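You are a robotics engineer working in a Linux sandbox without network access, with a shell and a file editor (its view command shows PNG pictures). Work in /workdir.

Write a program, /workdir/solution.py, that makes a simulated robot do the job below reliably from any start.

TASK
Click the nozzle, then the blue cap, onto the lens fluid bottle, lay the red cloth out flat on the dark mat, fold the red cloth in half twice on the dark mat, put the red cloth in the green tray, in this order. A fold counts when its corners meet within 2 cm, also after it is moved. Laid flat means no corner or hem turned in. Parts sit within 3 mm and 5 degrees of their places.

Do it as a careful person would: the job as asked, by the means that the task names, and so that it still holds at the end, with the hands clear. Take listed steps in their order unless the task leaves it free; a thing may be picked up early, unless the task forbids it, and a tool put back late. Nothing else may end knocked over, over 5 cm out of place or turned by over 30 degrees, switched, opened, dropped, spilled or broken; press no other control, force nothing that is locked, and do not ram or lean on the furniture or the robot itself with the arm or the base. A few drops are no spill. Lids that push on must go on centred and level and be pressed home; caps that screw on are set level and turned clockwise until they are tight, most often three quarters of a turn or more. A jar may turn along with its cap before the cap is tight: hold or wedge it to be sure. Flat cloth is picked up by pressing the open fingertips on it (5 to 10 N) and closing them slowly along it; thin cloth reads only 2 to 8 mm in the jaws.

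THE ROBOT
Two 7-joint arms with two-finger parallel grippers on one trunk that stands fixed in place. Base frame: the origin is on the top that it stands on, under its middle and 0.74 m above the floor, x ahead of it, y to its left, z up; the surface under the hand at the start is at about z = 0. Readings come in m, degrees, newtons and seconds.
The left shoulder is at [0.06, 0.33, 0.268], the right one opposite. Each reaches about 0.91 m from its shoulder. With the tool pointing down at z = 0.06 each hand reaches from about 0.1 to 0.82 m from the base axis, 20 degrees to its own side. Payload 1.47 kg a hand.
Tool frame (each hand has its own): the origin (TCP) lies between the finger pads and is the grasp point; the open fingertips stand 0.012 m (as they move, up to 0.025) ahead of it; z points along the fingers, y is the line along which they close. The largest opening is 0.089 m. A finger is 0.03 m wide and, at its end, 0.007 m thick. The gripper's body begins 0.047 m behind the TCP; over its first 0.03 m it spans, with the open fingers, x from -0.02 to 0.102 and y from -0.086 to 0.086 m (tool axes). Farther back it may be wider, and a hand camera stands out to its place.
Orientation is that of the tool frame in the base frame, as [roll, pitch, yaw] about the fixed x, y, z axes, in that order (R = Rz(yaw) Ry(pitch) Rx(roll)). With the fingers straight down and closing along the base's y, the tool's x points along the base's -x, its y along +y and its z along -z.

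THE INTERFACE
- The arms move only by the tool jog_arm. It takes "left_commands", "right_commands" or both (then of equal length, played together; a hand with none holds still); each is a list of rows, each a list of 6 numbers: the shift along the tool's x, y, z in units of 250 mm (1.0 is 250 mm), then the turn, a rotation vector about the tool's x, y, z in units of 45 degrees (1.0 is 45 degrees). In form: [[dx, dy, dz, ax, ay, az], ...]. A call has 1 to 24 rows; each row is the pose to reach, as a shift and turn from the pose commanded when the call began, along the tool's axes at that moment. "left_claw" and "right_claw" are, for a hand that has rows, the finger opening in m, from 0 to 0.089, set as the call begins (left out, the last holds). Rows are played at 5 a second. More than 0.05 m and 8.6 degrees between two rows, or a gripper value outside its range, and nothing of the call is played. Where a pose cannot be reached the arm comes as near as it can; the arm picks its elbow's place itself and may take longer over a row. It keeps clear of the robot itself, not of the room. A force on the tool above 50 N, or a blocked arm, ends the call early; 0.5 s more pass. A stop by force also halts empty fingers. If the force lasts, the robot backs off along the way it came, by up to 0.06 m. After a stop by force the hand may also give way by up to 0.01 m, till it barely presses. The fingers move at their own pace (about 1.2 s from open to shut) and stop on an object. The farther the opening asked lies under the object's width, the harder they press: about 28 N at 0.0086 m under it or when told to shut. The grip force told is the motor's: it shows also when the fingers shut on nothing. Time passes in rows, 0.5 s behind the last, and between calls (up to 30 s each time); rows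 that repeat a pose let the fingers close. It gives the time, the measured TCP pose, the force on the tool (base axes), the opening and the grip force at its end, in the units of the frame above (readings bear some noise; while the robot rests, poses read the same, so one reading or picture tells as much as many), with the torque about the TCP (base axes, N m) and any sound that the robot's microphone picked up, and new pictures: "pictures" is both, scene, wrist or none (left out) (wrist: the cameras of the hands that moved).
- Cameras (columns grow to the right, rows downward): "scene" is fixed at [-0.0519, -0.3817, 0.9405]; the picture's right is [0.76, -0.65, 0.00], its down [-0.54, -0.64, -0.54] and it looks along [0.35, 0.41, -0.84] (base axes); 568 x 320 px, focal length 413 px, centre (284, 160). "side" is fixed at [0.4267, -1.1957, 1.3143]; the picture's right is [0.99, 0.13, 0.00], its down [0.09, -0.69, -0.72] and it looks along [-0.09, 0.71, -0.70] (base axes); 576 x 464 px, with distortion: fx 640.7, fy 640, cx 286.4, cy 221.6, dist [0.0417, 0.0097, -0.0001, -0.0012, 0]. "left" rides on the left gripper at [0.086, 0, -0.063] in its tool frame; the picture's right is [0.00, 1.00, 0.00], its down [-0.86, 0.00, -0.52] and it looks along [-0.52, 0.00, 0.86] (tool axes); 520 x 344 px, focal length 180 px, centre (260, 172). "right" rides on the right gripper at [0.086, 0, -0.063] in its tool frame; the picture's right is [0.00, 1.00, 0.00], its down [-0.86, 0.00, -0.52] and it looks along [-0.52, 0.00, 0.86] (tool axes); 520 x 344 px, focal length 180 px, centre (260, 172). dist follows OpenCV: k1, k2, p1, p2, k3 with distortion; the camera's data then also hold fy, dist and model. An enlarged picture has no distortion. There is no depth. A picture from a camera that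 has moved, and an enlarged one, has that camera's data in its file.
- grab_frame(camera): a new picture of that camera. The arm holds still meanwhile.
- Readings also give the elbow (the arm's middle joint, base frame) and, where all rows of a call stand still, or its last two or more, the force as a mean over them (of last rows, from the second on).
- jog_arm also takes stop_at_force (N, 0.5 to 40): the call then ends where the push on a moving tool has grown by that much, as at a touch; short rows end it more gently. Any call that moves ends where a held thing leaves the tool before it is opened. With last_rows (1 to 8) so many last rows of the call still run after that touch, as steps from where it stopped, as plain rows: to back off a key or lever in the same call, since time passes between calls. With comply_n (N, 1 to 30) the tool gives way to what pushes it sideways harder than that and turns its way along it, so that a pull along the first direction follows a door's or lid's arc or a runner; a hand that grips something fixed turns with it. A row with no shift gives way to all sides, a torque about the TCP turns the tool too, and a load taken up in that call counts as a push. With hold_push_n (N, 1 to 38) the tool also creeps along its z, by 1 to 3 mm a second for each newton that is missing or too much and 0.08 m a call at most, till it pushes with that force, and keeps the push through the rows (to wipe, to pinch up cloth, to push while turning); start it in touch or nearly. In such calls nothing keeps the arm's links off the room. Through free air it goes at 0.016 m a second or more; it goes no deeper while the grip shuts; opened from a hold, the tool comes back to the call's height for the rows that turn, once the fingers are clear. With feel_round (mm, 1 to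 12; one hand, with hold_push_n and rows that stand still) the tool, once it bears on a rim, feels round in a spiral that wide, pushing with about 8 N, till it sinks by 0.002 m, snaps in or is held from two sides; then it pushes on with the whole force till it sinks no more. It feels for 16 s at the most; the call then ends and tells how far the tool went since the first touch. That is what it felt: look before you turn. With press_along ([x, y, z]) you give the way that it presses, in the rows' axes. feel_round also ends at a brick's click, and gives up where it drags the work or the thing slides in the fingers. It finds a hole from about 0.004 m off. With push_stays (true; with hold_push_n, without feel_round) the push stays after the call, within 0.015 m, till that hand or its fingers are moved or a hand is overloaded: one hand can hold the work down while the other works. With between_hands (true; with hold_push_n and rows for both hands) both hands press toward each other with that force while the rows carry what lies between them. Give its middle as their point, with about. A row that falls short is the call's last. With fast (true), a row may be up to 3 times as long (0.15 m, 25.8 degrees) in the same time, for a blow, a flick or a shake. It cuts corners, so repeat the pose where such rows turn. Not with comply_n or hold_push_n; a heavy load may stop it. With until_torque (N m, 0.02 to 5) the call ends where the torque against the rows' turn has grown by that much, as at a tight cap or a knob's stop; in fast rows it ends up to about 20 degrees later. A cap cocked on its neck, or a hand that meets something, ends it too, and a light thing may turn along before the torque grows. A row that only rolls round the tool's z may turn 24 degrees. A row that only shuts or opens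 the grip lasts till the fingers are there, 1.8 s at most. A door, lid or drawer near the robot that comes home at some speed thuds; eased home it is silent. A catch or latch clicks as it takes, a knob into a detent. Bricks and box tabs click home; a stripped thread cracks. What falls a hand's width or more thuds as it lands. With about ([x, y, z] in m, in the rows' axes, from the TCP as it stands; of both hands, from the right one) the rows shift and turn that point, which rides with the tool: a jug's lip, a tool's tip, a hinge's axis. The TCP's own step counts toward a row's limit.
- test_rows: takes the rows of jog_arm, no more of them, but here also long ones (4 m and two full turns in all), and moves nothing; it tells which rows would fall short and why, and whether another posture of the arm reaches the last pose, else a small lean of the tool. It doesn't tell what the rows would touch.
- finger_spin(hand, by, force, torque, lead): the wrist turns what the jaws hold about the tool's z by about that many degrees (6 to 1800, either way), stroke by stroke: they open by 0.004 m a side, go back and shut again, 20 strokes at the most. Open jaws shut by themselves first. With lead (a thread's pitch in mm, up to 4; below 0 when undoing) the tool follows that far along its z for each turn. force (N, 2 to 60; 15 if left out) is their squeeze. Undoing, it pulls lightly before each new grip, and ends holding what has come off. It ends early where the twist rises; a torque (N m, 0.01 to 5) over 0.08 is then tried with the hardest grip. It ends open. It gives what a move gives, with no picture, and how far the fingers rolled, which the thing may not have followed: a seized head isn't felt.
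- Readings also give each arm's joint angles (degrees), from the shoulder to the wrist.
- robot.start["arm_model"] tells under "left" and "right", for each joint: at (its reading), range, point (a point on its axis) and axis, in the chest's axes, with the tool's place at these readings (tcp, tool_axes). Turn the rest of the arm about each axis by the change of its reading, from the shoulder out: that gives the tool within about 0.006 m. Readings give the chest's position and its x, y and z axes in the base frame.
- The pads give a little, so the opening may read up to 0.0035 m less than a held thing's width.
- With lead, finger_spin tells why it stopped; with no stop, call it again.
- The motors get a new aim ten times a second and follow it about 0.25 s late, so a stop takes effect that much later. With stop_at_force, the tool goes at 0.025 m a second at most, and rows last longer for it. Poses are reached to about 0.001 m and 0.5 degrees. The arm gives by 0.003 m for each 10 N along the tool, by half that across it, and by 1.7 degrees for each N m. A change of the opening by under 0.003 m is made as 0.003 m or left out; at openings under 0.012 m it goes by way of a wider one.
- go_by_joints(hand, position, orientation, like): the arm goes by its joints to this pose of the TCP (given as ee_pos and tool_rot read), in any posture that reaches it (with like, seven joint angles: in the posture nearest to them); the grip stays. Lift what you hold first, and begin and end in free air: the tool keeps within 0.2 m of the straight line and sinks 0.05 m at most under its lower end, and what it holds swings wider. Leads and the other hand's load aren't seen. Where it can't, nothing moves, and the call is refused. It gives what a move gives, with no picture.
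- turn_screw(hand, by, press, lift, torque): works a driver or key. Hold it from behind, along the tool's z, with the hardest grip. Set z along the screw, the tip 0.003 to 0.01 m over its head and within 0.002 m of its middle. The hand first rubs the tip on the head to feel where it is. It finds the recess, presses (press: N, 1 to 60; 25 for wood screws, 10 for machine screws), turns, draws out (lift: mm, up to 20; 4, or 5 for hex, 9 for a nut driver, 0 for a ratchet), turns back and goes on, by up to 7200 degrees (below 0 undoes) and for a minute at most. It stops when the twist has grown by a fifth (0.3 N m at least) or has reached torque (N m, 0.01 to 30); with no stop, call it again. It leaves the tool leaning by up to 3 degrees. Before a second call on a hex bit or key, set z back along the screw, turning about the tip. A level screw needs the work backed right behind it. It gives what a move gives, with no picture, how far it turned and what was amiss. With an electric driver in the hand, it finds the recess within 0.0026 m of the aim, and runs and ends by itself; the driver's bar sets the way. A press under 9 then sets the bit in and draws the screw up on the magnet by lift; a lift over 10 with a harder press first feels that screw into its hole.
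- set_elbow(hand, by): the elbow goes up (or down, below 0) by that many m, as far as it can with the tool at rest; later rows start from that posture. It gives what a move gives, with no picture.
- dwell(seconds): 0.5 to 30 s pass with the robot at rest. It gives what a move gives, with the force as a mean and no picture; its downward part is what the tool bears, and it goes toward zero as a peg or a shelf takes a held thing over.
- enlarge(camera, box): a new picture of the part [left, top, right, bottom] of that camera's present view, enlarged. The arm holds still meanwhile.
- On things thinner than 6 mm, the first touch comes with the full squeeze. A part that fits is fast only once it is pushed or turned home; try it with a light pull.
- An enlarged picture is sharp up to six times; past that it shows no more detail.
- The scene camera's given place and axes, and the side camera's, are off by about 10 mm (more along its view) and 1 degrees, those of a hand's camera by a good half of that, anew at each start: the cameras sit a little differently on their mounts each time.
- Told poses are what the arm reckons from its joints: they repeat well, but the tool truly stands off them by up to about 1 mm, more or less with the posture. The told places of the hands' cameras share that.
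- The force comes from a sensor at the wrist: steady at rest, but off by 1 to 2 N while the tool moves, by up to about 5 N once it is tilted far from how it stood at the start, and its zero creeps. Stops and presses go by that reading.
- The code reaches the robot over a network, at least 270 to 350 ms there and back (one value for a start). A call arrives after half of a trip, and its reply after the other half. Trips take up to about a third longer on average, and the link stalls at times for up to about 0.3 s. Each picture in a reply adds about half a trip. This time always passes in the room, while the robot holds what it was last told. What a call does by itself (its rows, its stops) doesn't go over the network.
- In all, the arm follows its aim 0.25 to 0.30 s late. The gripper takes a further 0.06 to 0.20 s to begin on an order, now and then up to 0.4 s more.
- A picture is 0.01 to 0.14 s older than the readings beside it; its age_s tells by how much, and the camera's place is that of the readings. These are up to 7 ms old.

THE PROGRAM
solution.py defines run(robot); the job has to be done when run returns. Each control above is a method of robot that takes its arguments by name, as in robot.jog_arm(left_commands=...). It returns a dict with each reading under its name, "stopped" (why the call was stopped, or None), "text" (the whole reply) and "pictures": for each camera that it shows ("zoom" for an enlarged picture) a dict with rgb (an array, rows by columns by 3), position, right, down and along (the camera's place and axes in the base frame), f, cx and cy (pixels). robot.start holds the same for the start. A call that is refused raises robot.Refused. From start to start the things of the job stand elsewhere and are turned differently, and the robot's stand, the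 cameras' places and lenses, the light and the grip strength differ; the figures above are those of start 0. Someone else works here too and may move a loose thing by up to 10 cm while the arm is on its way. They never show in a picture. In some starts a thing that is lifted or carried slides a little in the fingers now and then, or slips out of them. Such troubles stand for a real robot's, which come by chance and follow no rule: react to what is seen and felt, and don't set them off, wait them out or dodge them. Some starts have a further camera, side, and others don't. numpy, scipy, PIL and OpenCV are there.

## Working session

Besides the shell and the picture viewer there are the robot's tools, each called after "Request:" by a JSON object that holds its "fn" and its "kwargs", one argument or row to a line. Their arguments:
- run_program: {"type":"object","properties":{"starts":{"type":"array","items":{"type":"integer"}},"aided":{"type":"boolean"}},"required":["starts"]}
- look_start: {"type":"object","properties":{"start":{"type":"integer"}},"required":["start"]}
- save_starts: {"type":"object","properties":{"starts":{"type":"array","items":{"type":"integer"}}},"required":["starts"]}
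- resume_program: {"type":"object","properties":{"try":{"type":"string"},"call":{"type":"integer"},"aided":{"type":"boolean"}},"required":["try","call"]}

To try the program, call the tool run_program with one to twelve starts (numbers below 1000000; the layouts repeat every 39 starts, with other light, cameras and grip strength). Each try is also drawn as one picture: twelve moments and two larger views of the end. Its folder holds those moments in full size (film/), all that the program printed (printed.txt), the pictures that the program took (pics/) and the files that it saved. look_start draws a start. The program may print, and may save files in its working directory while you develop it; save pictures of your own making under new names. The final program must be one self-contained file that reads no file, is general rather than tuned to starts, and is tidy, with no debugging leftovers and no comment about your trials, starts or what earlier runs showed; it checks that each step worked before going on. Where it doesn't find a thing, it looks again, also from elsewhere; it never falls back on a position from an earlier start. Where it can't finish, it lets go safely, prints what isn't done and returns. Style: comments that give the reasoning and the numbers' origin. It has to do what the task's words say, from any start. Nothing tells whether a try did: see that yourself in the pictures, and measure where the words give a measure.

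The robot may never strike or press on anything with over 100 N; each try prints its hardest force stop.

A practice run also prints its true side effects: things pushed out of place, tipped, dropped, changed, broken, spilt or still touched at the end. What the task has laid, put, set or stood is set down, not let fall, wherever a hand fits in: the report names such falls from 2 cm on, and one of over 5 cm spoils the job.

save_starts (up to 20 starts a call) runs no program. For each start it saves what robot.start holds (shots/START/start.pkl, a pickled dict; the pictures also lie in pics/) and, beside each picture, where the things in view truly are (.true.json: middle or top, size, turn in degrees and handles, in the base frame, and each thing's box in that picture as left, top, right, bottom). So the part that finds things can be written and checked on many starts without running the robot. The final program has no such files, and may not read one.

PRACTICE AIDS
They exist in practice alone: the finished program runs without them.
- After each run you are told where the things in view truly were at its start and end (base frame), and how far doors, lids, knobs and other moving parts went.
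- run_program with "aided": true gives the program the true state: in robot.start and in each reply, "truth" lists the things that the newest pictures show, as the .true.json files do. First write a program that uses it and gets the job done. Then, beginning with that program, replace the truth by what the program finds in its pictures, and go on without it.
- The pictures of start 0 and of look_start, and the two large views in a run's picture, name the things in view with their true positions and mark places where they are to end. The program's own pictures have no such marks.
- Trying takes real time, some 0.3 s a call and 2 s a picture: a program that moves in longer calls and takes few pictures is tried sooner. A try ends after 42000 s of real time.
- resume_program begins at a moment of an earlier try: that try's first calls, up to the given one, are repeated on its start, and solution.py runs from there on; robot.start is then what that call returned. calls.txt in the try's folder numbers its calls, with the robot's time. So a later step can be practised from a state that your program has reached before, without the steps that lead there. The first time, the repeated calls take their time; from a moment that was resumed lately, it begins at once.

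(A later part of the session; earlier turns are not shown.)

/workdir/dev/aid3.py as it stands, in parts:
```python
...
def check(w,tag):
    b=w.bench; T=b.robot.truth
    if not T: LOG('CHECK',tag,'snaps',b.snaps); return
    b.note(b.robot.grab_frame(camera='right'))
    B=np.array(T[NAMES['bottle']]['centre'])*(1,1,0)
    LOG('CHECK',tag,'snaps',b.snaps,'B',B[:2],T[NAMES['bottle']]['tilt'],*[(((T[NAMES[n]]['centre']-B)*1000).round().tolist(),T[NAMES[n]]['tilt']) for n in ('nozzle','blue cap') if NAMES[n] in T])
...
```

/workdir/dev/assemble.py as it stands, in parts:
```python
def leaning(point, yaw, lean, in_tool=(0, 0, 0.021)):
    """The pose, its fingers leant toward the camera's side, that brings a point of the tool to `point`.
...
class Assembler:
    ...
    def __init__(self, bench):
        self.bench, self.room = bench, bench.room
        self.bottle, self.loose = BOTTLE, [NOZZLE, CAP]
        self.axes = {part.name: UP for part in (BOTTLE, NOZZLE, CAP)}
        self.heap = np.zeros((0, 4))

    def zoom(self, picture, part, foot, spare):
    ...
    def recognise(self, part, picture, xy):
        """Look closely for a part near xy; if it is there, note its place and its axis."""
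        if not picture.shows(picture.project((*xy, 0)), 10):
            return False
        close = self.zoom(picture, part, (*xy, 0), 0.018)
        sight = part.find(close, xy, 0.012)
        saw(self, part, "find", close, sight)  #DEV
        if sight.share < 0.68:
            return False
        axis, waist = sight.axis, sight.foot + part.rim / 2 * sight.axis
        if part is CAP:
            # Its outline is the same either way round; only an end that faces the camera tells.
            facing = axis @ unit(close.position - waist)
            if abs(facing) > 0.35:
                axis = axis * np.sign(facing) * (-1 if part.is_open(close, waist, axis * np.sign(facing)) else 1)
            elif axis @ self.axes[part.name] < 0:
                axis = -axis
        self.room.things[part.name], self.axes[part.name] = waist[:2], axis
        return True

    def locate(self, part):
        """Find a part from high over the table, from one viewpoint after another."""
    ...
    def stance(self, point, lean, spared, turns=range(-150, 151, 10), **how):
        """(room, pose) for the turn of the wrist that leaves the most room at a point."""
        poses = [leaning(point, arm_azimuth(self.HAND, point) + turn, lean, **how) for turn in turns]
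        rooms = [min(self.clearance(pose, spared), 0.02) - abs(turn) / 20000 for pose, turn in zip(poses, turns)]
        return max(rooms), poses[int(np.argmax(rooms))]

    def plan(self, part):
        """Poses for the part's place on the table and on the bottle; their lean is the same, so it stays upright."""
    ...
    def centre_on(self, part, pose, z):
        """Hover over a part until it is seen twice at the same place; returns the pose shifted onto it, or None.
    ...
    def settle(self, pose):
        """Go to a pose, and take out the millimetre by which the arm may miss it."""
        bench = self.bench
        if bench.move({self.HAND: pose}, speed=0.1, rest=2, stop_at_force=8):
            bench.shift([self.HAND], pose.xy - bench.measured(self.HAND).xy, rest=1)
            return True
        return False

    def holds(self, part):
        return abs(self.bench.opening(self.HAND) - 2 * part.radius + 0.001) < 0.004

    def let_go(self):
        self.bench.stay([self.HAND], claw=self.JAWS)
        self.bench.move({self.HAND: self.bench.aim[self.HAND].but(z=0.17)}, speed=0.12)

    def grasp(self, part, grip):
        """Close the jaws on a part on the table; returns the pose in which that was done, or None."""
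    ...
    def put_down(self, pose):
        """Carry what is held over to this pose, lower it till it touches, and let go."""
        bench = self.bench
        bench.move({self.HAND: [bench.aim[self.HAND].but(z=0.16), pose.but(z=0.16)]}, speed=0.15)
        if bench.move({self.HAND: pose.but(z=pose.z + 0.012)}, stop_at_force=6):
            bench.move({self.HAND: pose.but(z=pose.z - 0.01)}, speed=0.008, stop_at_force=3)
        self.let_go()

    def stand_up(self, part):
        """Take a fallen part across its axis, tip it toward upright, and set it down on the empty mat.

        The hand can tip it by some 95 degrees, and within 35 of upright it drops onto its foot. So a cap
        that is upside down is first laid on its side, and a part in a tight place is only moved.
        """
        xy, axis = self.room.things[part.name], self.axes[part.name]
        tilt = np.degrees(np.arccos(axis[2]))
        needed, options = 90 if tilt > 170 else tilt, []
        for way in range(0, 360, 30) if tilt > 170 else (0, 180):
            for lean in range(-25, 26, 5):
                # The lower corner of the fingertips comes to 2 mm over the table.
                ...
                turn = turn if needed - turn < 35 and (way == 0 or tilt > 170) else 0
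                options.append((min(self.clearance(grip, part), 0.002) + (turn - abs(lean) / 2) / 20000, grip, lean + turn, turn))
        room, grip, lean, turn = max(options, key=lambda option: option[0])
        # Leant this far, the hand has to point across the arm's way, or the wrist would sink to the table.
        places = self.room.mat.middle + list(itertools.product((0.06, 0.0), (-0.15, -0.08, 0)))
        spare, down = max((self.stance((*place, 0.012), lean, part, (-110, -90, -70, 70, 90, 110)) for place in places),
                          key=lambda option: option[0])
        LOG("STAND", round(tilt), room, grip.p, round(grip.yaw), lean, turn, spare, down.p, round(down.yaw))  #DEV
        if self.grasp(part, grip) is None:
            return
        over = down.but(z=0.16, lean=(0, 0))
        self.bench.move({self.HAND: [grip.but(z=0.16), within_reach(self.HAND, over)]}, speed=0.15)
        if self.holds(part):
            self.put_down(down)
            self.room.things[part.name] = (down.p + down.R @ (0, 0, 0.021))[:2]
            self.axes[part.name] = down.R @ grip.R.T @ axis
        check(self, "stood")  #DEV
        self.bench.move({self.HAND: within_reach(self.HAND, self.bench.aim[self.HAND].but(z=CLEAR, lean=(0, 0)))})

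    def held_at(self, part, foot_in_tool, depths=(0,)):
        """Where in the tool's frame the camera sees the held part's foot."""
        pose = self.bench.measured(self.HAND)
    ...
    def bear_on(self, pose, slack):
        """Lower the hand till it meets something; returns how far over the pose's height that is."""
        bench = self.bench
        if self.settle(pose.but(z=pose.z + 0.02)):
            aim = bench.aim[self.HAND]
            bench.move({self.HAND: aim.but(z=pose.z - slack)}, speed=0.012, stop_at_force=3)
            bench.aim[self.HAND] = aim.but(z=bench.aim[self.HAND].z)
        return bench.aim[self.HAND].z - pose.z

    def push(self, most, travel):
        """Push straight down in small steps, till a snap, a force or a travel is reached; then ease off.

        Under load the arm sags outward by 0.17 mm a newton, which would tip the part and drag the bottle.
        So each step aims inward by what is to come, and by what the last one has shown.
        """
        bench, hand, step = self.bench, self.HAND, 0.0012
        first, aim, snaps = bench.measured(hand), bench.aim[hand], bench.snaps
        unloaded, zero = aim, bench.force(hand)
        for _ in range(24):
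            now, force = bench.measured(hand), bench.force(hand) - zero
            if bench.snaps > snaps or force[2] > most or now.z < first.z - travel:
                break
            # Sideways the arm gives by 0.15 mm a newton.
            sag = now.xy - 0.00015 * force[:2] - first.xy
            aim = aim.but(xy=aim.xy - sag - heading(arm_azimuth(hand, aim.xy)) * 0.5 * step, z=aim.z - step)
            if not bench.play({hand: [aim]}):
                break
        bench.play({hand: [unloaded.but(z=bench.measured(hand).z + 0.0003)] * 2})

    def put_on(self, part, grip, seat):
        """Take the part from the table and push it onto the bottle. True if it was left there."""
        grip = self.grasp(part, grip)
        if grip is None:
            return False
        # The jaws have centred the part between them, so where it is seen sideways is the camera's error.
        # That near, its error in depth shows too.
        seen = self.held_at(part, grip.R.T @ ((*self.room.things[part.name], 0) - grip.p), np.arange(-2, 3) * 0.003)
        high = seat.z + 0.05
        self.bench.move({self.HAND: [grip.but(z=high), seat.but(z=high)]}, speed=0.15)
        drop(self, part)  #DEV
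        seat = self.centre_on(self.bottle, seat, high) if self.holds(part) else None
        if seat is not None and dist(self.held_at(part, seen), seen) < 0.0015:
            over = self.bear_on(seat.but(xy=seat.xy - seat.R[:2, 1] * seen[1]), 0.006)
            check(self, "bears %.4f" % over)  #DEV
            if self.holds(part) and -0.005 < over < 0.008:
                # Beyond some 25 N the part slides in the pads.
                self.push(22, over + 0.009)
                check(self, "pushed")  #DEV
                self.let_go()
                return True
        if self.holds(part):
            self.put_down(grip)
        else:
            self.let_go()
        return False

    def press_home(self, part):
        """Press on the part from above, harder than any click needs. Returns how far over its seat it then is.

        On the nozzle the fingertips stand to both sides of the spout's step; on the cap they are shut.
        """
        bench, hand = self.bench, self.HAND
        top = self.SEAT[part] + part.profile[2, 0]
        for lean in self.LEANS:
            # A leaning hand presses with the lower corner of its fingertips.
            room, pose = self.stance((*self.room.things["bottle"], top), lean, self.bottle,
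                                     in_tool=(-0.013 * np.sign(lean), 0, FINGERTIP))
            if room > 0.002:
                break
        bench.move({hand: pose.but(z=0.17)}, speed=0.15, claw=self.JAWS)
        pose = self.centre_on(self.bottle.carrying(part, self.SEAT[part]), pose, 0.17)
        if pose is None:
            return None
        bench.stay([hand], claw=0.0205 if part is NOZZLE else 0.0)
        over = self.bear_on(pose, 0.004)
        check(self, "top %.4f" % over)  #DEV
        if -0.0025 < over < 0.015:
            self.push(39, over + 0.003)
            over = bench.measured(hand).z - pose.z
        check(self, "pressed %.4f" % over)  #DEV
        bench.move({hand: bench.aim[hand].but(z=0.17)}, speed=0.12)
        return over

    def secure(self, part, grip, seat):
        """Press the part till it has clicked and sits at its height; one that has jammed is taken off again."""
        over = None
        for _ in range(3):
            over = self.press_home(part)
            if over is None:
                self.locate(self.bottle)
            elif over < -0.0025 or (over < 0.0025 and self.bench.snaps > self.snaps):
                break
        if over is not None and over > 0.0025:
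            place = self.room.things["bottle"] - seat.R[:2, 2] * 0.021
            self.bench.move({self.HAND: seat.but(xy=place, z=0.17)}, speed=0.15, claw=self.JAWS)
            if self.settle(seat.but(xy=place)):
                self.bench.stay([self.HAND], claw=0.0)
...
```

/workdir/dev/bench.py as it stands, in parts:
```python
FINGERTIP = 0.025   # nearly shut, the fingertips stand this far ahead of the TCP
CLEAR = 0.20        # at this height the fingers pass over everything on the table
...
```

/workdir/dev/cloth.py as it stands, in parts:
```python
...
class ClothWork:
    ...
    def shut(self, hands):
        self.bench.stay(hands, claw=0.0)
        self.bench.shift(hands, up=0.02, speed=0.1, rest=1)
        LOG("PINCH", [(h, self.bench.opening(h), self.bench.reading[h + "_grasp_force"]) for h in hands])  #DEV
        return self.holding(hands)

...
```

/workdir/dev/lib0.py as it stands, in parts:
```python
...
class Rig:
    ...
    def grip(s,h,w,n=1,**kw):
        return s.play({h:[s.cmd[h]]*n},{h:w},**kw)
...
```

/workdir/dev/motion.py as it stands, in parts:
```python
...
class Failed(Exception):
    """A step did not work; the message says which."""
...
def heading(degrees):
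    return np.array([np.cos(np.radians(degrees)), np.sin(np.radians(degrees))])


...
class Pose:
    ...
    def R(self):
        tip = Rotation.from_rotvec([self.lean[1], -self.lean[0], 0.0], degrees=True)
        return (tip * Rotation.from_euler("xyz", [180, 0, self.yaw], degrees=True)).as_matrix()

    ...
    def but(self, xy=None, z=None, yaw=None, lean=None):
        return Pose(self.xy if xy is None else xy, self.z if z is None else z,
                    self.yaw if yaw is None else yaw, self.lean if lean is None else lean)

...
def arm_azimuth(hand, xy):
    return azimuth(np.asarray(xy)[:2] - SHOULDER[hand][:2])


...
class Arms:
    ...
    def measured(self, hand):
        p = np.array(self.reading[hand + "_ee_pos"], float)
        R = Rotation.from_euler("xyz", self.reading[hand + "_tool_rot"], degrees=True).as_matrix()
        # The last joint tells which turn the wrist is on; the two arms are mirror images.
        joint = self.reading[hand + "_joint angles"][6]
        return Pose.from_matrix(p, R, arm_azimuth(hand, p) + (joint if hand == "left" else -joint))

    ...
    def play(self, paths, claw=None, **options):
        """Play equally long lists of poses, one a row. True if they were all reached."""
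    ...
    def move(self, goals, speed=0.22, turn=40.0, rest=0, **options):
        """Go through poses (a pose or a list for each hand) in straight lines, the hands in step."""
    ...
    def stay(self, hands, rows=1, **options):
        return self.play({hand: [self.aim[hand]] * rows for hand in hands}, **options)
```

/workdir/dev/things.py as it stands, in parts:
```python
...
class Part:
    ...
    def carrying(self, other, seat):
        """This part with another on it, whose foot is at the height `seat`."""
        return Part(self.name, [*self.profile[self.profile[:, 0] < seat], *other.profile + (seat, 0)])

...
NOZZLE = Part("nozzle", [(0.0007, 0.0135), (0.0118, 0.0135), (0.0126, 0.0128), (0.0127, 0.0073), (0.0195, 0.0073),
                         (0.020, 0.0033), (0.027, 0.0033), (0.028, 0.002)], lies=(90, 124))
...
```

```bash
cd /workdir && python3 - <<'E'
s=open('dev/assemble.py').read()
s=s.replace('''        if sight.share < 0.68:
            return False
''','''        # The white bottle shows less of an edge than the small parts, in glare or against its own shadow.
        if sight.share < (0.8 if part in self.loose else 0.58):
            return False
''')
s=s.replace('''        """Take a fallen part across its axis, tip it toward upright, and set it down on the empty mat.

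''','''        """Take a fallen part across its axis, tip it toward upright, and set it down on the empty mat. True if taken.

''')
s=s.replace('''        if self.grasp(part, grip) is None:
            return
        over = down''','''        if self.grasp(part, grip) is None:
            return False
        over = down''')
s=s.replace('''self.bench.aim[self.HAND].but(z=CLEAR, lean=(0, 0)))})

''','''self.bench.aim[self.HAND].but(z=CLEAR, lean=(0, 0)))})
        return True

''')
a=s.index('    def push(self'); b=s.index('    def put_on(')
s=s[:a]+'''    def push(self, most, travel):
        """Push straight down in small steps, till a snap, a force or a travel is reached; then ease off.

        Under load the arm sags outward by 0.17 mm a newton, which would tip the part and drag the bottle.
        So each step aims inward by what is to come, and by what the last one has shown.
        """
        bench, hand, step = self.bench, self.HAND, 0.0012
        first, aim, snaps = bench.measured(hand), bench.aim[hand], bench.snaps
        unloaded, zero = aim, bench.force(hand)
        for _ in range(24):
            now, force = bench.measured(hand), bench.force(hand) - zero
            # The arm gives by 0.3 mm a newton; if it lags by much more, it is at the end of a joint.
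            lag = unloaded.z - aim.z - (first.z - now.z) - 0.0003 * force[2]
            if bench.snaps > snaps or force[2] > most or now.z < first.z - travel or lag > 0.005:
                break
            # Sideways it gives by half as much.
            sag = now.xy - 0.00015 * force[:2] - first.xy
            aim = aim.but(xy=aim.xy - sag - heading(arm_azimuth(hand, aim.xy)) * 0.5 * step, z=aim.z - step)
            if not bench.play({hand: [aim]}):
                break
        lowest = bench.measured(hand).z
        bench.play({hand: [unloaded.but(z=lowest + 0.0003)] * 2})
        bench.aim[hand] = bench.measured(hand)
        return lowest

'''+s[b:]
a=s.index('    def press_home(self'); 
s=s[:a]+'''    def press_home(self, part):
        """Feel how far over its seat the part is; unless it has clicked home, press harder than any click needs.

        On the nozzle the fingertips stand to both sides of the spout's step; on the cap they are shut.
        """
        bench, hand, xy = self.bench, self.HAND, self.room.things["bottle"]
        stances = ((*self.stance((*xy, self.BEARS[NOZZLE] + 0.009), lean, self.bottle), lean) for lean in self.LEANS)
        _, pose, lean = max(stances, key=lambda stance: min(stance[0], 0.006) - abs(stance[2]) / 10000)
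        # A leaning hand presses with the lower corner of its fingertips.
        pose = leaning((*xy, self.SEAT[part] + part.profile[2, 0]), pose.yaw, lean, (-0.013 * np.sign(lean), 0, FINGERTIP))
        bench.move({hand: pose.but(z=0.165)}, speed=0.15, claw=self.JAWS)
        pose = self.centre_on(self.bottle.carrying(part, self.SEAT[part]), pose, 0.165)
        if pose is None:
            return None
        bench.stay([hand], claw=0.021 if part is NOZZLE else 0.0)
        over = self.bear_on(pose, 0.004)
        check(self, "top %.4f" % over)  #DEV
        if -0.0025 < over < 0.015 and (over > 0.0015 or bench.snaps == self.snaps):
            if part is NOZZLE:
                # Nearer to the step, the fingertips can't slide off the skirt's edge.
                bench.stay([hand], claw=0.0165)
            over = self.push(39, over + 0.003) + 0.0007 - pose.z
            check(self, "pressed %.4f" % over)  #DEV
        self.let_go()
        return over

    def secure(self, part, grip, seat):
        """Press the part till it has clicked and sits at its height; one that has jammed is taken off again."""
        over = None
        for _ in range(3):
            over = self.press_home(part)
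            if over is None:
                self.locate(self.bottle)
            elif over < -0.0025 or (over < 0.0025 and self.bench.snaps > self.snaps):
                break
        if over is not None and over > 0.0025:
            place = self.room.things["bottle"] - seat.R[:2, 2] * 0.021
            self.bench.move({self.HAND: seat.but(xy=place, z=0.165)}, speed=0.15)
            if self.settle(seat.but(xy=place)):
                self.bench.stay([self.HAND], claw=0.0)
            self.put_down(grip) if self.holds(part) else self.let_go()
        return over is not None and abs(over) < 0.0025

    def fit(self, part):
        """Click one part onto the bottle."""
        for _ in range(20):
            for thing in (self.bottle, *self.loose[::-1]):
                self.locate(thing)
            if self.axes[part.name][2] < 0.9:
                # The view from near by may correct how the part lies, which asks for another grip.
                any(self.axes[part.name][2] > 0.9 or self.stand_up(part) for _ in range(3))
                continue
            self.snaps = self.bench.snaps
            poses = self.plan(part)
            if self.put_on(part, *poses) and self.secure(part, *poses):
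                self.bottle = self.bottle.carrying(part, self.SEAT[part])
                self.loose.remove(part)
                del self.room.things[part.name]
                return
        raise Failed(f"the {part.name} would not click onto the bottle")
'''
s=s.replace("self.bench.move({self.HAND: self.bench.aim[self.HAND].but(z=0.17)}, speed=0.12)","self.bench.move({self.HAND: self.bench.aim[self.HAND].but(z=0.165)}, speed=0.12)")
s=s.replace("        self.heap = np.zeros((0, 4))\n","        self.heap, self.snaps = np.zeros((0, 4)), 0\n")
open('dev/assemble.py','w').write(s)
E
grep -h "CHECK \(top\|pressed\|pushed\)" runs/036_start*/log.txt | cut -c1-150 | head -70
```

```text
CHECK pushed snaps 1 B [ 0.309 -0.104] 0 ([0.0, 1.0, 81.0], 3) ([-178.0, -35.0, 10.0], 0)
CHECK top 0.0006 snaps 1 B [ 0.309 -0.103] 0 ([0.0, 0.0, 81.0], 3) ([-178.0, -36.0, 10.0], 0)
CHECK pressed -0.0001 snaps 1 B [ 0.309 -0.104] 0 ([0.0, 0.0, 80.0], 0) ([-178.0, -35.0, 10.0], 0)
CHECK pushed snaps 2 B [ 0.308 -0.104] 1 ([1.0, 0.0, 80.0], 1) ([1.0, 0.0, 88.0], 1)
CHECK top -0.0003 snaps 2 B [ 0.308 -0.104] 0 ([0.0, 0.0, 80.0], 0) ([0.0, 0.0, 88.0], 0)
CHECK pressed -0.0005 snaps 2 B [ 0.308 -0.104] 0 ([0.0, 0.0, 80.0], 0) ([0.0, 0.0, 88.0], 0)
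CHECK pushed snaps 1 B [ 0.336 -0.169] 0 ([1.0, 0.0, 80.0], 2) ([-135.0, -27.0, 10.0], 0)
CHECK top -0.0003 snaps 1 B [ 0.337 -0.169] 0 ([0.0, 1.0, 80.0], 1) ([-136.0, -27.0, 10.0], 0)
CHECK pressed -0.0007 snaps 1 B [ 0.337 -0.169] 0 ([0.0, 0.0, 80.0], 0) ([-136.0, -27.0, 10.0], 0)
CHECK pushed snaps 1 B [ 0.336 -0.169] 0 ([0.0, 0.0, 80.0], 0) ([0.0, 0.0, 89.0], 1)
CHECK top 0.0004 snaps 1 B [ 0.336 -0.169] 0 ([0.0, 0.0, 80.0], 0) ([0.0, 0.0, 89.0], 0)
CHECK pressed -0.0009 snaps 2 B [ 0.336 -0.169] 0 ([0.0, 0.0, 80.0], 0) ([0.0, 0.0, 88.0], 0)
CHECK pushed snaps 1 B [ 0.281 -0.087] 0 ([0.0, 1.0, 81.0], 3) ([-124.0, -87.0, 10.0], 0)
CHECK top 0.0001 snaps 1 B [ 0.281 -0.086] 0 ([1.0, 0.0, 81.0], 2) ([-124.0, -88.0, 10.0], 0)
CHECK pressed -0.0005 snaps 1 B [ 0.281 -0.087] 0 ([1.0, 0.0, 80.0], 0) ([-124.0, -87.0, 10.0], 0)
CHECK pushed snaps 1 B [ 0.281 -0.087] 0 ([1.0, 0.0, 80.0], 0) ([1.0, 0.0, 89.0], 1)
CHECK top 0.0004 snaps 1 B [ 0.281 -0.087] 0 ([0.0, 0.0, 80.0], 0) ([1.0, 0.0, 89.0], 0)
CHECK pressed -0.0010 snaps 2 B [ 0.282 -0.087] 0 ([-1.0, 0.0, 80.0], 0) ([-1.0, 0.0, 88.0], 0)
CHECK pushed snaps 0 B [ 0.298 -0.079] 0 ([2.0, 1.0, 85.0], 11) ([-142.0, 5.0, 10.0], 0)
CHECK top 0.0045 snaps 0 B [ 0.298 -0.079] 0 ([2.0, 2.0, 84.0], 11) ([-142.0, 5.0, 10.0], 0)
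CHECK pressed -0.0005 snaps 0 B [ 0.3   -0.079] 0 ([-2.0, 2.0, 83.0], 12) ([-144.0, 5.0, 10.0], 0)
CHECK pushed snaps 1 B [ 0.133 -0.221] 0 ([0.0, 0.0, 81.0], 0) ([-43.0, 113.0, 10.0], 0)
CHECK top 0.0014 snaps 1 B [ 0.133 -0.221] 0 ([0.0, 0.0, 81.0], 1) ([-43.0, 113.0, 10.0], 0)
CHECK pressed -0.0000 snaps 1 B [ 0.133 -0.222] 0 ([0.0, 0.0, 80.0], 0) ([-43.0, 114.0, 10.0], 0)
CHECK pushed snaps 1 B [ 0.318 -0.034] 0 ([0.0, 0.0, 82.0], 0) ([-173.0, -40.0, 10.0], 0)
CHECK top 0.0002 snaps 1 B [ 0.319 -0.034] 0 ([0.0, -1.0, 81.0], 0) ([-174.0, -40.0, 10.0], 0)
CHECK pressed -0.0012 snaps 1 B [ 0.319 -0.035] 0 ([0.0, 0.0, 80.0], 0) ([-174.0, -39.0, 10.0], 0)
CHECK pushed snaps 1 B [ 0.318 -0.037] 0 ([0.0, 0.0, 80.0], 0) ([0.0, 0.0, 89.0], 1)
CHECK top -0.0000 snaps 1 B [ 0.318 -0.036] 0 ([0.0, 0.0, 80.0], 0) ([0.0, 0.0, 89.0], 0)
CHECK pressed -0.0013 snaps 2 B [ 0.318 -0.036] 0 ([0.0, -1.0, 80.0], 0) ([0.0, -1.0, 88.0], 0)
CHECK pushed snaps 0 B [ 0.028 -0.1  ] 0 ([-1.0, 2.0, 84.0], 10) ([172.0, 10.0, 10.0], 0)
CHECK top 0.0042 snaps 0 B [ 0.028 -0.1  ] 0 ([-1.0, 2.0, 83.0], 10) ([172.0, 10.0, 10.0], 0)
CHECK pressed 0.0008 snaps 1 B [ 0.028 -0.1  ] 0 ([0.0, 1.0, 81.0], 2) ([172.0, 10.0, 10.0], 0)
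CHECK pushed snaps 1 B [ 0.027 -0.099] 0 ([0.0, 0.0, 80.0], 0) ([0.0, 0.0, 89.0], 1)
CHECK top 0.0011 snaps 1 B [ 0.027 -0.099] 0 ([0.0, 0.0, 80.0], 0) ([0.0, 0.0, 89.0], 0)
CHECK pressed -0.0003 snaps 2 B [ 0.027 -0.099] 0 ([0.0, 0.0, 80.0], 0) ([0.0, 0.0, 88.0], 0)
CHECK pushed snaps 1 B [ 0.087 -0.148] 0 ([0.0, -1.0, 81.0], 0) ([-15.0, 103.0, 10.0], 0)
CHECK top 0.0005 snaps 1 B [ 0.087 -0.148] 0 ([0.0, 0.0, 81.0], 0) ([-15.0, 103.0, 10.0], 0)
CHECK pressed -0.0005 snaps 1 B [ 0.087 -0.148] 0 ([0.0, 0.0, 80.0], 0) ([-15.0, 103.0, 10.0], 0)
CHECK pushed snaps 2 B [ 0.088 -0.149] 0 ([0.0, 0.0, 80.0], 0) ([0.0, 0.0, 88.0], 0)
CHECK top -0.0005 snaps 2 B [ 0.088 -0.149] 0 ([0.0, 0.0, 80.0], 0) ([0.0, 0.0, 88.0], 0)
CHECK pressed 0.0074 snaps 2 B [ 0.088 -0.148] 0 ([0.0, 0.0, 80.0], 0) ([0.0, 0.0, 88.0], 0)
CHECK top -0.0040 snaps 2 B [ 0.088 -0.148] 0 ([0.0, 0.0, 80.0], 0) ([0.0, 0.0, 88.0], 0)
CHECK pressed -0.0040 snaps 2 B [ 0.088 -0.148] 0 ([0.0, 0.0, 80.0], 0) ([0.0, 0.0, 88.0], 0)
CHECK pushed snaps 0 B [ 0.123 -0.231] 0 ([1.0, 1.0, 82.0], 8) ([-30.0, 212.0, 10.0], 0)
CHECK top 0.1382 snaps 0 B [ 0.123 -0.232] 0 ([1.0, 1.0, 82.0], 8) ([-30.0, 213.0, 10.0], 0)
CHECK pressed 0.1382 snaps 0 B [ 0.123 -0.232] 0 ([1.0, 1.0, 82.0], 8) ([-30.0, 213.0, 10.0], 0)
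CHECK top 0.1384 snaps 0 B [ 0.123 -0.232] 0 ([1.0, 1.0, 82.0], 8) ([-30.0, 213.0, 10.0], 0)
CHECK pressed 0.1384 snaps 0 B [ 0.123 -0.232] 0 ([1.0, 1.0, 82.0], 8) ([-30.0, 213.0, 10.0], 0)
CHECK pushed snaps 0 B [0.097 0.025] 0 ([2.0, 2.0, 84.0], 12) ([75.0, -78.0, 10.0], 0)
CHECK top 0.0048 snaps 0 B [0.097 0.025] 0 ([2.0, 2.0, 84.0], 12) ([75.0, -78.0, 10.0], 0)
CHECK pressed 0.0002 snaps 1 B [0.098 0.026] 0 ([0.0, 1.0, 80.0], 1) ([74.0, -79.0, 10.0], 0)
CHECK pushed snaps 2 B [0.098 0.026] 1 ([0.0, 0.0, 80.0], 0) ([0.0, 0.0, 88.0], 0)
CHECK top -0.0005 snaps 2 B [0.098 0.026] 0 ([0.0, 0.0, 80.0], 0) ([0.0, 0.0, 88.0], 0)
CHECK pressed -0.0005 snaps 2 B [0.098 0.026] 0 ([0.0, -1.0, 80.0], 0) ([0.0, -1.0, 88.0], 0)
CHECK pushed snaps 0 B [ 0.368 -0.114] 0 ([2.0, 2.0, 84.0], 9) ([-126.0, -1.0, 10.0], 0)
CHECK top 0.0044 snaps 0 B [ 0.368 -0.113] 0 ([2.0, 1.0, 84.0], 9) ([-126.0, -2.0, 10.0], 0)
CHECK pressed 0.0001 snaps 1 B [ 0.368 -0.113] 0 ([1.0, 0.0, 80.0], 0) ([-126.0, -2.0, 10.0], 0)
CHECK pushed snaps 2 B [ 0.367 -0.114] 0 ([0.0, 0.0, 80.0], 0) ([0.0, 0.0, 88.0], 0)
CHECK top -0.0002 snaps 2 B [ 0.367 -0.114] 0 ([0.0, 0.0, 80.0], 0) ([0.0, 0.0, 88.0], 0)
CHECK pressed -0.0002 snaps 2 B [ 0.367 -0.114] 0 ([0.0, 0.0, 80.0], 0) ([0.0, 0.0, 88.0], 0)
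```

```bash
cd /workdir && python3 - <<'E'
s=open('dev/assemble.py').read()
s=s.replace('''            bench.move({self.HAND: aim.but(z=pose.z - slack)}, speed=0.012, stop_at_force=3)
''','''            # The touch alone makes the arm sag outward by 0.7 mm.
            aim = aim.but(xy=aim.xy - 0.0007 * heading(arm_azimuth(self.HAND, aim.xy)))
            bench.move({self.HAND: aim.but(z=pose.z - slack)}, speed=0.012, stop_at_force=3)
''')
open('dev/assemble.py','w').write(s)
E
ls runs | sed 's/_.*//' | uniq | tr '\n' ' '; for d in runs/034_*; do if grep -q "^FOLD2" $d/log.txt; then echo "== $d"; grep -E "^(OFF|FOLD|PICK (bias|inside|op2|draw2|lift|grip1)|PINCH|STAGE|SKEW)" $d/log.txt | sed -n '/^SKEW/,$p' | cut -c1-175 | sed 's/\.0\([],]\)/\1/g' | awk '/^PICK/{p=p" "$2"="$3$4;next}{if(p){print p;p=""};print}' | head -34; fi; done | head -190
```

```text
003 004 005 006 007 008 009 010 011 012 013 014 015 016 017 018 019 020 021 022 023 024 025 026 027 028 029 030 031 032 033 034 035 036 == runs/034_start11
SKEW [0.4109 0.4124]
STAGE flat 4
 bias1=0.004
FOLD1 125 [0.4635 0.2219] 92
OFF before 1 e [146, -137, 148, -139] u [142, 146, -151, -148]
 grip1=(0.064,0.035) lift=0.009
PINCH [('left', 0.0013, 27.9), ('right', 0.0016, 28.1)]
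OFF hung 1 e [4, -7, 13, 3] u [138, 142, -149, -149] z [6, 39, 9, 42] top 0.169 spread 35
OFF laid0 1 e [-147, -117, -144, -115] u [141, 144, -153, -152] z [1, 1, 1, 2] top 0.013 spread 30
OFF laid1 1 e [-138, -112, -88, -117] u [121, 142, -148, -151] z [1, 17, 1, 2] top 0.022 spread 38
OFF released 1 e [-174, -150, -123, -152] u [119, 141, -148, -151] z [1, 16, 1, 2] top 0.022 spread 36
STAGE fold1
 bias2=0.0 inside=0.022
FOLD2 room 0.012 lean [array([-10.,  -7.]), array([2., 2.])] ridge 34 width 0.132
OFF before 2 e [147, 151, -141, -118] u [-35, -64, -68, -92]
 op2=0.069 draw2=0.038 lift=0.006
PINCH [('left', 0.0026, 27.5), ('right', 0.0045, 8.6)]
OFF tent 2 e [107, 89, -94, -72] u [-55, -88, -64, -90] z [1, 1, 6, 1] top 0.087 spread 201
OFF hung 2 e [7, 46, -22, 5] u [-50, -59, -63, -76] z [34, 56, 53, 56] top 0.191 spread 68
OFF laid0 2 e [-115, -98, -114, -95] u [-60, -49, -68, -89] z [8, 1, 14, 1] top 0.041 spread 40
OFF laid1 2 e [-116, -96, -114, -92] u [-60, -67, -68, -91] z [4, 1, 10, 1] top 0.041 spread 39
OFF released 2 e [-147, -127, -131, -116] u [-62, -68, -78, -94] z [7, 1, 17, 1] top 0.024 spread 45
STAGE fold2 spread 45
PINCH [('right', 0.0029, 27.2)]
OFF edge 2 e [-127, -108, -104, -91] u [-43, -51, -56, -75] z [7, 1, 17, 1] top 0.044 spread 49
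OFF in 2 e [-122, -115, -101, -91] u [-23, -29, -38, -58] z [16, 5, 23, 5] top 0.055 spread 47
OFF left 2 e [-137, -129, -115, -105] u [-22, -28, -36, -58] z [13, 5, 21, 5] top 0.027 spread 48
STAGE tray True spread 48 traymoved 0.000
== runs/034_start16
SKEW [0.4125 0.4085]
STAGE flat 7
 bias1=0.0
FOLD1 125 [0.5051 0.2219] 90
OFF before 1 e [143, -142, 149, -142] u [145, 136, -141, -150]
 grip1=(0.05,0.03) lift=0.006
PINCH [('left', 0.0019, 28.1), ('right', 0.0019, 27.9)]
OFF hung 1 e [-1, -12, 1, -11] u [152, 134, -139, -157] z [32, 37, 15, 49] top 0.178 spread 41
OFF laid0 1 e [-129, -128, -147, -115] u [154, 134, -137, -157] z [1, 9, 1, 3] top 0.022 spread 38
OFF laid1 1 e [-129, -128, -146, -114] u [154, 136, -137, -156] z [1, 8, 1, 4] top 0.022 spread 37
OFF released 1 e [-164, -164, -181, -149] u [154, 135, -137, -156] z [1, 8, 1, 4] top 0.015 spread 37
STAGE fold1
 bias2=0.0 inside=0.022
FOLD2 room 0.007 lean [array([-7., -5.]), array([2., 1.])] ridge 35 width 0.149
OFF before 2 e [136, 155, -136, -154] u [-87, -55, -68, -68]
 op2=0.06 draw2=0.028 lift=0.009
PINCH [('left', 0.0028, 28.3), ('right', 0.0109, 28.2)]
OFF tent 2 e [90, 110, -85, -105] u [-76, -38, -60, -61] z [1, 1, 8, 1] top 0.088 spread 216
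OFF hung 2 e [17, 22, -26, -16] u [-71, -46, -63, -58] z [43, 38, 59, 31] top 0.193 spread 55
OFF laid0 2 e [-118, -108, -112, -132] u [-69, -55, -58, -57] z [1, 1, 11, 1] top 0.044 spread 24
OFF laid1 2 e [-117, -108, -112, -131] u [-68, -56, -58, -57] z [1, 1, 11, 1] top 0.043 spread 22
OFF released 2 e [-146, -140, -140, -161] u [-72, -60, -63, -63] z [1, 1, 11, 1] top 0.027 spread 23
STAGE fold2 spread 23
PINCH [('right', 0.0112, 16.9)]
OFF edge 2 e [-125, -119, -114, -139] u [-76, -65, -67, -66] z [1, 1, 11, 1] top 0.034 spread 27
OFF in 2 e [-125, -115, -103, -134] u [-61, -53, -56, -49] z [5, 5, 16, 5] top 0.042 spread 34
OFF left 2 e [-140, -130, -117, -149] u [-61, -51, -55, -47] z [5, 5, 16, 6] top 0.031 spread 34
STAGE tray True spread 34 traymoved 0.000
== runs/034_start26
SKEW [0.4001 0.4114]
SKEW [0.4058 0.4097]
STAGE flat 7
 bias1=0.004
FOLD1 125 [0.4643 0.1717] 87
OFF before 1 e [142, -141, 150, -144] u [151, 152, -145, -138]
 grip1=(0.05,0.03) lift=0.006
PINCH [('left', 0.0019, 27.6), ('right', 0.0019, 11.0)]
OFF hung 1 e [4, 3, 19, -2] u [146, 156, -144, -138] z [34, 36, 32, 32] top 0.179 spread 22
OFF laid0 1 e [-119, -124, -123, -133] u [147, 155, -150, -140] z [1, 1, 1, 1] top 0.022 spread 13
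OFF laid1 1 e [-121, -124, -122, -133] u [147, 155, -150, -140] z [1, 1, 1, 1] top 0.022 spread 14
OFF released 1 e [-148, -139, -160, -168] u [151, 163, -143, -130] z [1, 1, 1, 1] top 0.013 spread 15
STAGE fold1
 bias2=0.0 inside=0.022
FOLD2 room 0.007 lean [array([-7., -4.]), array([2., 1.])] ridge 31 width 0.146
OFF before 2 e [153, 141, -154, -141] u [-71, -80, -71, -79]
 op2=0.06 draw2=0.028 lift=0.009
PINCH [('left', 0.0029, 27.8), ('right', 0.0113, 27.7)]
OFF tent 2 e [106, 93, -112, -101] u [-62, -71, -61, -68] z [1, 2, 2, 1] top 0.083 spread 217
OFF hung 2 e [-20, 3, -20, -29] u [-14, -67, -61, -16] z [7, 45, 33, 10] top 0.188 spread 70
OFF laid0 2 e [-153, -102, -135, -153] u [-6, -69, -60, -9] z [1, 1, 1, 1] top 0.039 spread 81
OFF laid1 2 e [-151, -104, -134, -154] u [-8, -68, -58, -8] z [1, 1, 1, 1] top 0.039 spread 77
OFF released 2 e [-186, -139, -169, -189] u [-9, -68, -58, -8] z [1, 1, 1, 1] top 0.029 spread 77
STAGE fold2 spread 77
PINCH [('right', 0.0029, 27.3)]
OFF edge 2 e [-140, -85, -112, -142] u [-33, -80, -79, -34] z [1, 1, 1, 1] top 0.034 spread 74
OFF in 2 e [-137, -85, -110, -140] u [-32, -75, -78, -33] z [5, 5, 5, 6] top 0.037 spread 69
OFF left 2 e [-152, -100, -125, -154] u [-30, -75, -78, -32] z [5, 5, 5, 6] top 0.032 spread 69
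STAGE tray True spread 69 traymoved 0.000
== runs/034_start4
SKEW [0.4169 0.409 ]
SKEW [0.416  0.4176]
STAGE flat 8
 bias1=0.0
FOLD1 125 [0.4642 0.2127] 94
OFF before 1 e [150, -143, 145, -147] u [140, 147, -153, -150]
 grip1=(0.05,0.03) lift=0.006
PINCH [('left', 0.0021, 27.8), ('right', 0.0021, 27.7)]
OFF hung 1 e [9, -6, 3, -3] u [141, 146, -147, -151] z [34, 35, 32, 33] top 0.18 spread 16
OFF laid0 1 e [-129, -130, -128, -133] u [142, 146, -150, -151] z [1, 2, 1, 2] top 0.024 spread 5
OFF laid1 1 e [-129, -130, -129, -133] u [143, 147, -149, -151] z [1, 3, 1, 2] top 0.024 spread 5
OFF released 1 e [-164, -165, -164, -167] u [143, 147, -149, -150] z [1, 3, 1, 2] top 0.011 spread 5
STAGE fold1
 bias2=0.0 inside=0.016
FOLD2 room 0.009 lean [array([-6., -5.]), array([2., 1.])] ridge 36 width 0.148
OFF before 2 e [147, 149, -149, -145] u [-75, -79, -71, -70]
 op2=0.069 draw2=0.038 lift=0.006
PINCH [('left', 0.0036, 7.3), ('right', 0.0036, 27.9)]
OFF tent 2 e [85, 85, -89, -87] u [-77, -79, -74, -74] z [1, 2, 2, 1] top 0.089 spread 174
OFF hung 2 e [2, 3, -9, -3] u [-72, -78, -70, -72] z [47, 47, 50, 48] top 0.194 spread 14
OFF laid0 2 e [-110, -102, -119, -114] u [-72, -81, -70, -74] z [1, 1, 2, 2] top 0.044 spread 20
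OFF laid1 2 e [-109, -102, -118, -114] u [-74, -83, -71, -75] z [1, 1, 2, 2] top 0.044 spread 20
OFF released 2 e [-144, -137, -153, -149] u [-74, -83, -71, -74] z [1, 1, 2, 2] top 0.017 spread 20
STAGE fold2 spread 20
PINCH [('right', 0.0108, 20.5)]
OFF edge 2 e [-125, -120, -125, -130] u [-70, -78, -65, -69] z [2, 1, 3, 2] top 0.039 spread 15
OFF in 2 e [-140, -133, -128, -142] u [-60, -68, -58, -57] z [6, 5, 8, 6] top 0.037 spread 14
OFF left 2 e [-154, -147, -143, -157] u [-57, -65, -55, -54] z [6, 5, 8, 6] top 0.023 spread 15
STAGE tray True spread 15 traymoved 0.000
== runs/034_start7
SKEW [0.4161 0.408 ]
SKEW [0.4148 0.4127]
STAGE flat 5
 bias1=0.004
FOLD1 125 [0.4758 0.1721] 87
OFF before 1 e [145, -141, 153, -140] u [146, 146, -145, -149]
 grip1=(0.05,0.03) lift=0.009
PINCH [('left', 0.0021, 27.8), ('right', 0.0021, 28.1)]
OFF hung 1 e [8, -12, 24, 0] u [144, 152, -143, -144] z [37, 35, 33, 31] top 0.178 spread 24
OFF laid0 1 e [-112, -125, -109, -124] u [144, 150, -153, -148] z [1, 1, 1, 1] top 0.023 spread 16
OFF laid1 1 e [-113, -123, -116, -126] u [146, 151, -150, -146] z [1, 1, 1, 1] top 0.025 spread 11
OFF released 1 e [-149, -153, -151, -162] u [145, 153, -149, -144] z [1, 1, 1, 1] top 0.014 spread 12
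STAGE fold1
 bias2=0.004 inside=0.022
FOLD2 room 0.007 lean [array([-7., -5.]), array([2., 1.])] ridge 35 width 0.150
OFF before 2 e [154, 150, -147, -140] u [-68, -80, -69, -64]
 op2=0.06 draw2=0.038 lift=0.006
PINCH [('left', 0.0104, 24.0), ('right', 0.0031, 9.1)]
OFF tent 2 e [98, 80, -89, -91] u [-86, -96, -76, -67] z [1, 1, 1, 1] top 0.087 spread 190
OFF hung 2 e [-2, 22, -15, -14] u [-78, -77, -75, -58] z [33, 49, 49, 34] top 0.193 spread 44
OFF laid0 2 e [-126, -91, -116, -130] u [-78, -100, -78, -62] z [1, 1, 2, 2] top 0.043 spread 55
OFF laid1 2 e [-127, -91, -116, -130] u [-81, -100, -78, -62] z [1, 1, 2, 2] top 0.042 spread 54
OFF released 2 e [-162, -126, -150, -165] u [-80, -100, -76, -62] z [1, 1, 2, 2] top 0.021 spread 54
STAGE fold2 spread 54
PINCH [('right', 0.0021, 28.2)]
OFF edge 2 e [-146, -113, -121, -145] u [-60, -84, -60, -41] z [1, 1, 2, 2] top 0.037 spread 54
OFF in 2 e [-157, -129, -117, -148] u [-27, -57, -45, -5] z [5, 6, 7, 6] top 0.052 spread 55
OFF left 2 e [-171, -143, -133, -162] u [-26, -56, -43, -4] z [5, 6, 7, 6] top 0.028 spread 55
STAGE tray True spread 55 traymoved 0.000
```

```bash
cd /workdir && cat tools/flow.py tools/seq.py; python3 tools/flow.py 034 | cut -c1-420
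```

```text
import sys,glob,re
for d in sorted(glob.glob(f'/workdir/runs/{sys.argv[1]}*'),key=lambda d:(len(d),d)):
    o=[]
    for l in open(d+'/log.txt'):
        w=l.split()
        if not w: continue
        if w[0]=='LOOK': o.append('| %.2f'%float(w[w.index('open')+1]))
        elif w[0]=='PAIR': o.append('p'+w[1][0]+w[2][0]+('o' if w[-1]=='True' else ''))
        elif w[0]=='SWEEP': o.append('x' if float(w[2])<0 else 'sw')
        elif w[0]=='PINCH': o.append('('+' '.join('%.0f'%(float(x)*1e4) for x in re.findall(r"t', ([0-9.]+)",l))+')')
        elif w[0]=='TAUT': o.append('t'+w[1][2:4])
        elif w[0]=='PICK' and w[1] in('first','deep'): o.append(w[2])
        elif w[0]=='PICK' and w[1]=='pre': o.append('P' if w[2]=='1' else 'L')
        elif w[0]=='EXC': o.append('EXC')
        elif w[0]=='STAGE': o.append('<'+' '.join(w[1:])+'>')
    print(d.split('start')[1]+':',re.sub(r'(x ){2,}','xx ',' '.join(o)))
import sys,glob,cv2,os,numpy as np
# seq.py run pattern width cols [starts]: wrapped rows per start
w=int(sys.argv[3]); cols=int(sys.argv[4]); only=sys.argv[5].split(',') if len(sys.argv)>5 else None; rows=[]
for d in sorted(glob.glob(f'/workdir/runs/{sys.argv[1]}*'),key=lambda d:(len(d),d)):
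    s=d.split('start')[-1]
    if only and s not in only: continue
    r=[]
    for f in sorted(sum((glob.glob(d+'/'+p) for p in sys.argv[2].split(',')),[]),key=lambda f:(os.path.basename(f)[2:4],os.path.getmtime(f)))[:int(os.environ.get('N',99))]:
        im=cv2.imread(f); im=cv2.resize(im,(w,w*im.shape[0]//im.shape[1]),interpolation=cv2.INTER_AREA)
        cv2.putText(im,s+' '+os.path.basename(f)[2:-4],(4,14),0,0.42,(0,255,255),1); r.append(im)
    for i in range(0,len(r),cols):
        q=r[i:i+cols]; h=max(x.shape[0] for x in q); rows.append(np.hstack([np.pad(x,((0,h-x.shape[0]),(0,0),(0,0))) for x in q]))
W=max(r.shape[1] for r in rows)
cv2.imwrite('/workdir/views/s.png',np.vstack([np.pad(r,((0,0),(0,W-r.shape[1]),(0,0))) for r in rows]))
0: 0.032 B | 0.31 p3B P (36 0) (86) t33 | 0.35 p02 P (29 25) t27 | 0.47 p30 L (32 22) t25 | 0.77 p30 L (32 22) t25 | 0.77 p32 L (22 22) t25 | 0.93 p23 P (22 22) t26 | 0.94 pN2 P (22 14) t25 | 0.84 xx sw | 0.87 p32 P (11 22) t25 EXC
2: 0.045 C | 0.29 p3A L (25 0) (55) t14 | 0.59 p0N L (21 21) t19 | 0.72 pN0 P (21 15) t20 | 0.87 xx sw | 0.89 xx sw | 0.91 x sw | 0.16 L (15) | 0.30 pNN L (36 36) t23 | 0.30 pN2 L (15 29) t31 EXC
4: 0.045 C | 0.28 p3C L (36 21) t14 | 0.31 p32 L (21 15) t22 | 0.70 p12 L (21 21) t27 | 0.94 sw | 0.97 sw | 0.97 sw | 0.98 sw | 0.99 <flat 8> (21 21) | 0.51 <fold1> (36 36) | 0.27 <fold2 spread 20> (108) | 0.27 <tray True spread 15 traymoved 0.000>
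7: 0.045 B | 0.31 p3B L (23 21) t17 | 0.58 p32 L (21 21) t26 | 0.95 x sw | 0.97 sw | 0.97 <flat 5> (21 21) | 0.51 <fold1> (104 31) | 0.29 <fold2 spread 54> (21) | 0.30 <tray True spread 55 traymoved 0.000>
9: 0.045 B | 0.32 p3B P (53 20) t21 | 0.57 p32 P (20 20) t26 | 0.94 sw | 0.96 sw | 0.95 sw | 0.95 sw | 0.96 sw sw | 0.96 sw | 0.99 sw EXC
11: 0.045 B | 0.31 p3B P (45 19) t19 | 0.59 p32 L (19 19) t27 | 0.96 sw | 0.97 <flat 4> (13 16) | 0.46 <fold1> (26 45) | 0.24 <fold2 spread 45> (29) | 0.25 <tray True spread 48 traymoved 0.000>
12: 0.045 C | 0.30 p3A P (0 21) (0) | 0.35 p3C P (23 16) t11 | 0.22 pN2 L (36 21) t18 | 0.27 p0N P (21 112) t31 | 0.40 p10 P (31 23) t22 | 0.43 p1N P (21 29) t21 | 0.48 p03 P (21 21) t25 | 0.81 xx sw | 0.83 xx sw EXC
14: 0.032 C | 0.31 p3C L (35 19) t16 | 0.52 p32 P (19 19) t27 | 0.94 sw | 0.95 sw | 0.96 <flat 5> (0 19) <fold1 none> | 0.88 P (19) | 0.50 pN1 L (19 24) t28 | 0.72 p2N P (19 29) t23 | 0.88 x sw | 0.90 xx sw | 0.90 xx sw | 0.90 p12 P (19 19) t27 | 0.92 x sw | 0.91 xx sw | 0.91 sw EXC
16: 0.045 B | 0.33 p3B P (28 19) t21 | 0.60 pN2 P (15 19) t21 | 0.84 p30 L (19 19) t26 | 0.93 sw | 0.94 sw | 0.95 sw | 0.96 <flat 7> (19 19) | 0.53 <fold1> (28 109) | 0.28 <fold2 spread 23> (112) | 0.28 <tray True spread 34 traymoved 0.000>
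19: 0.045 B | 0.31 p3B P (36 19) t17 | 0.45 p31 P (19 19) t33 | 0.47 p12 P (24 19) t23 | 0.71 p32 P (19 19) t26 | 0.95 x sw | 0.95 sw | 0.95 sw | 0.95 sw | 0.96 p01o L (19 19) t27 EXC
22: 0.032 B | 0.28 p3B P (40 20) t23 | 0.63 p32 P (20 20) t27 | 0.96 sw | 0.98 sw | 0.96 sw | 0.94 sw | 0.95 p23o P (20 20) t27 | 0.82 xx sw | 0.83 xx sw EXC
26: 0.045 C | 0.31 p3C P (31 19) t16 | 0.42 p32 P (19 19) t26 | 0.93 sw | 0.95 sw | 0.95 sw | 0.95 sw | 0.96 <flat 7> (19 19) | 0.52 <fold1> (29 113) | 0.29 <fold2 spread 77> (29) | 0.28 <tray True spread 69 traymoved 0.000>
```

```bash
cd /workdir && N=7 python3 tools/seq.py 034 'v_*' 230 7 4,14,26,12,7,16
```

```text
(no output)
```

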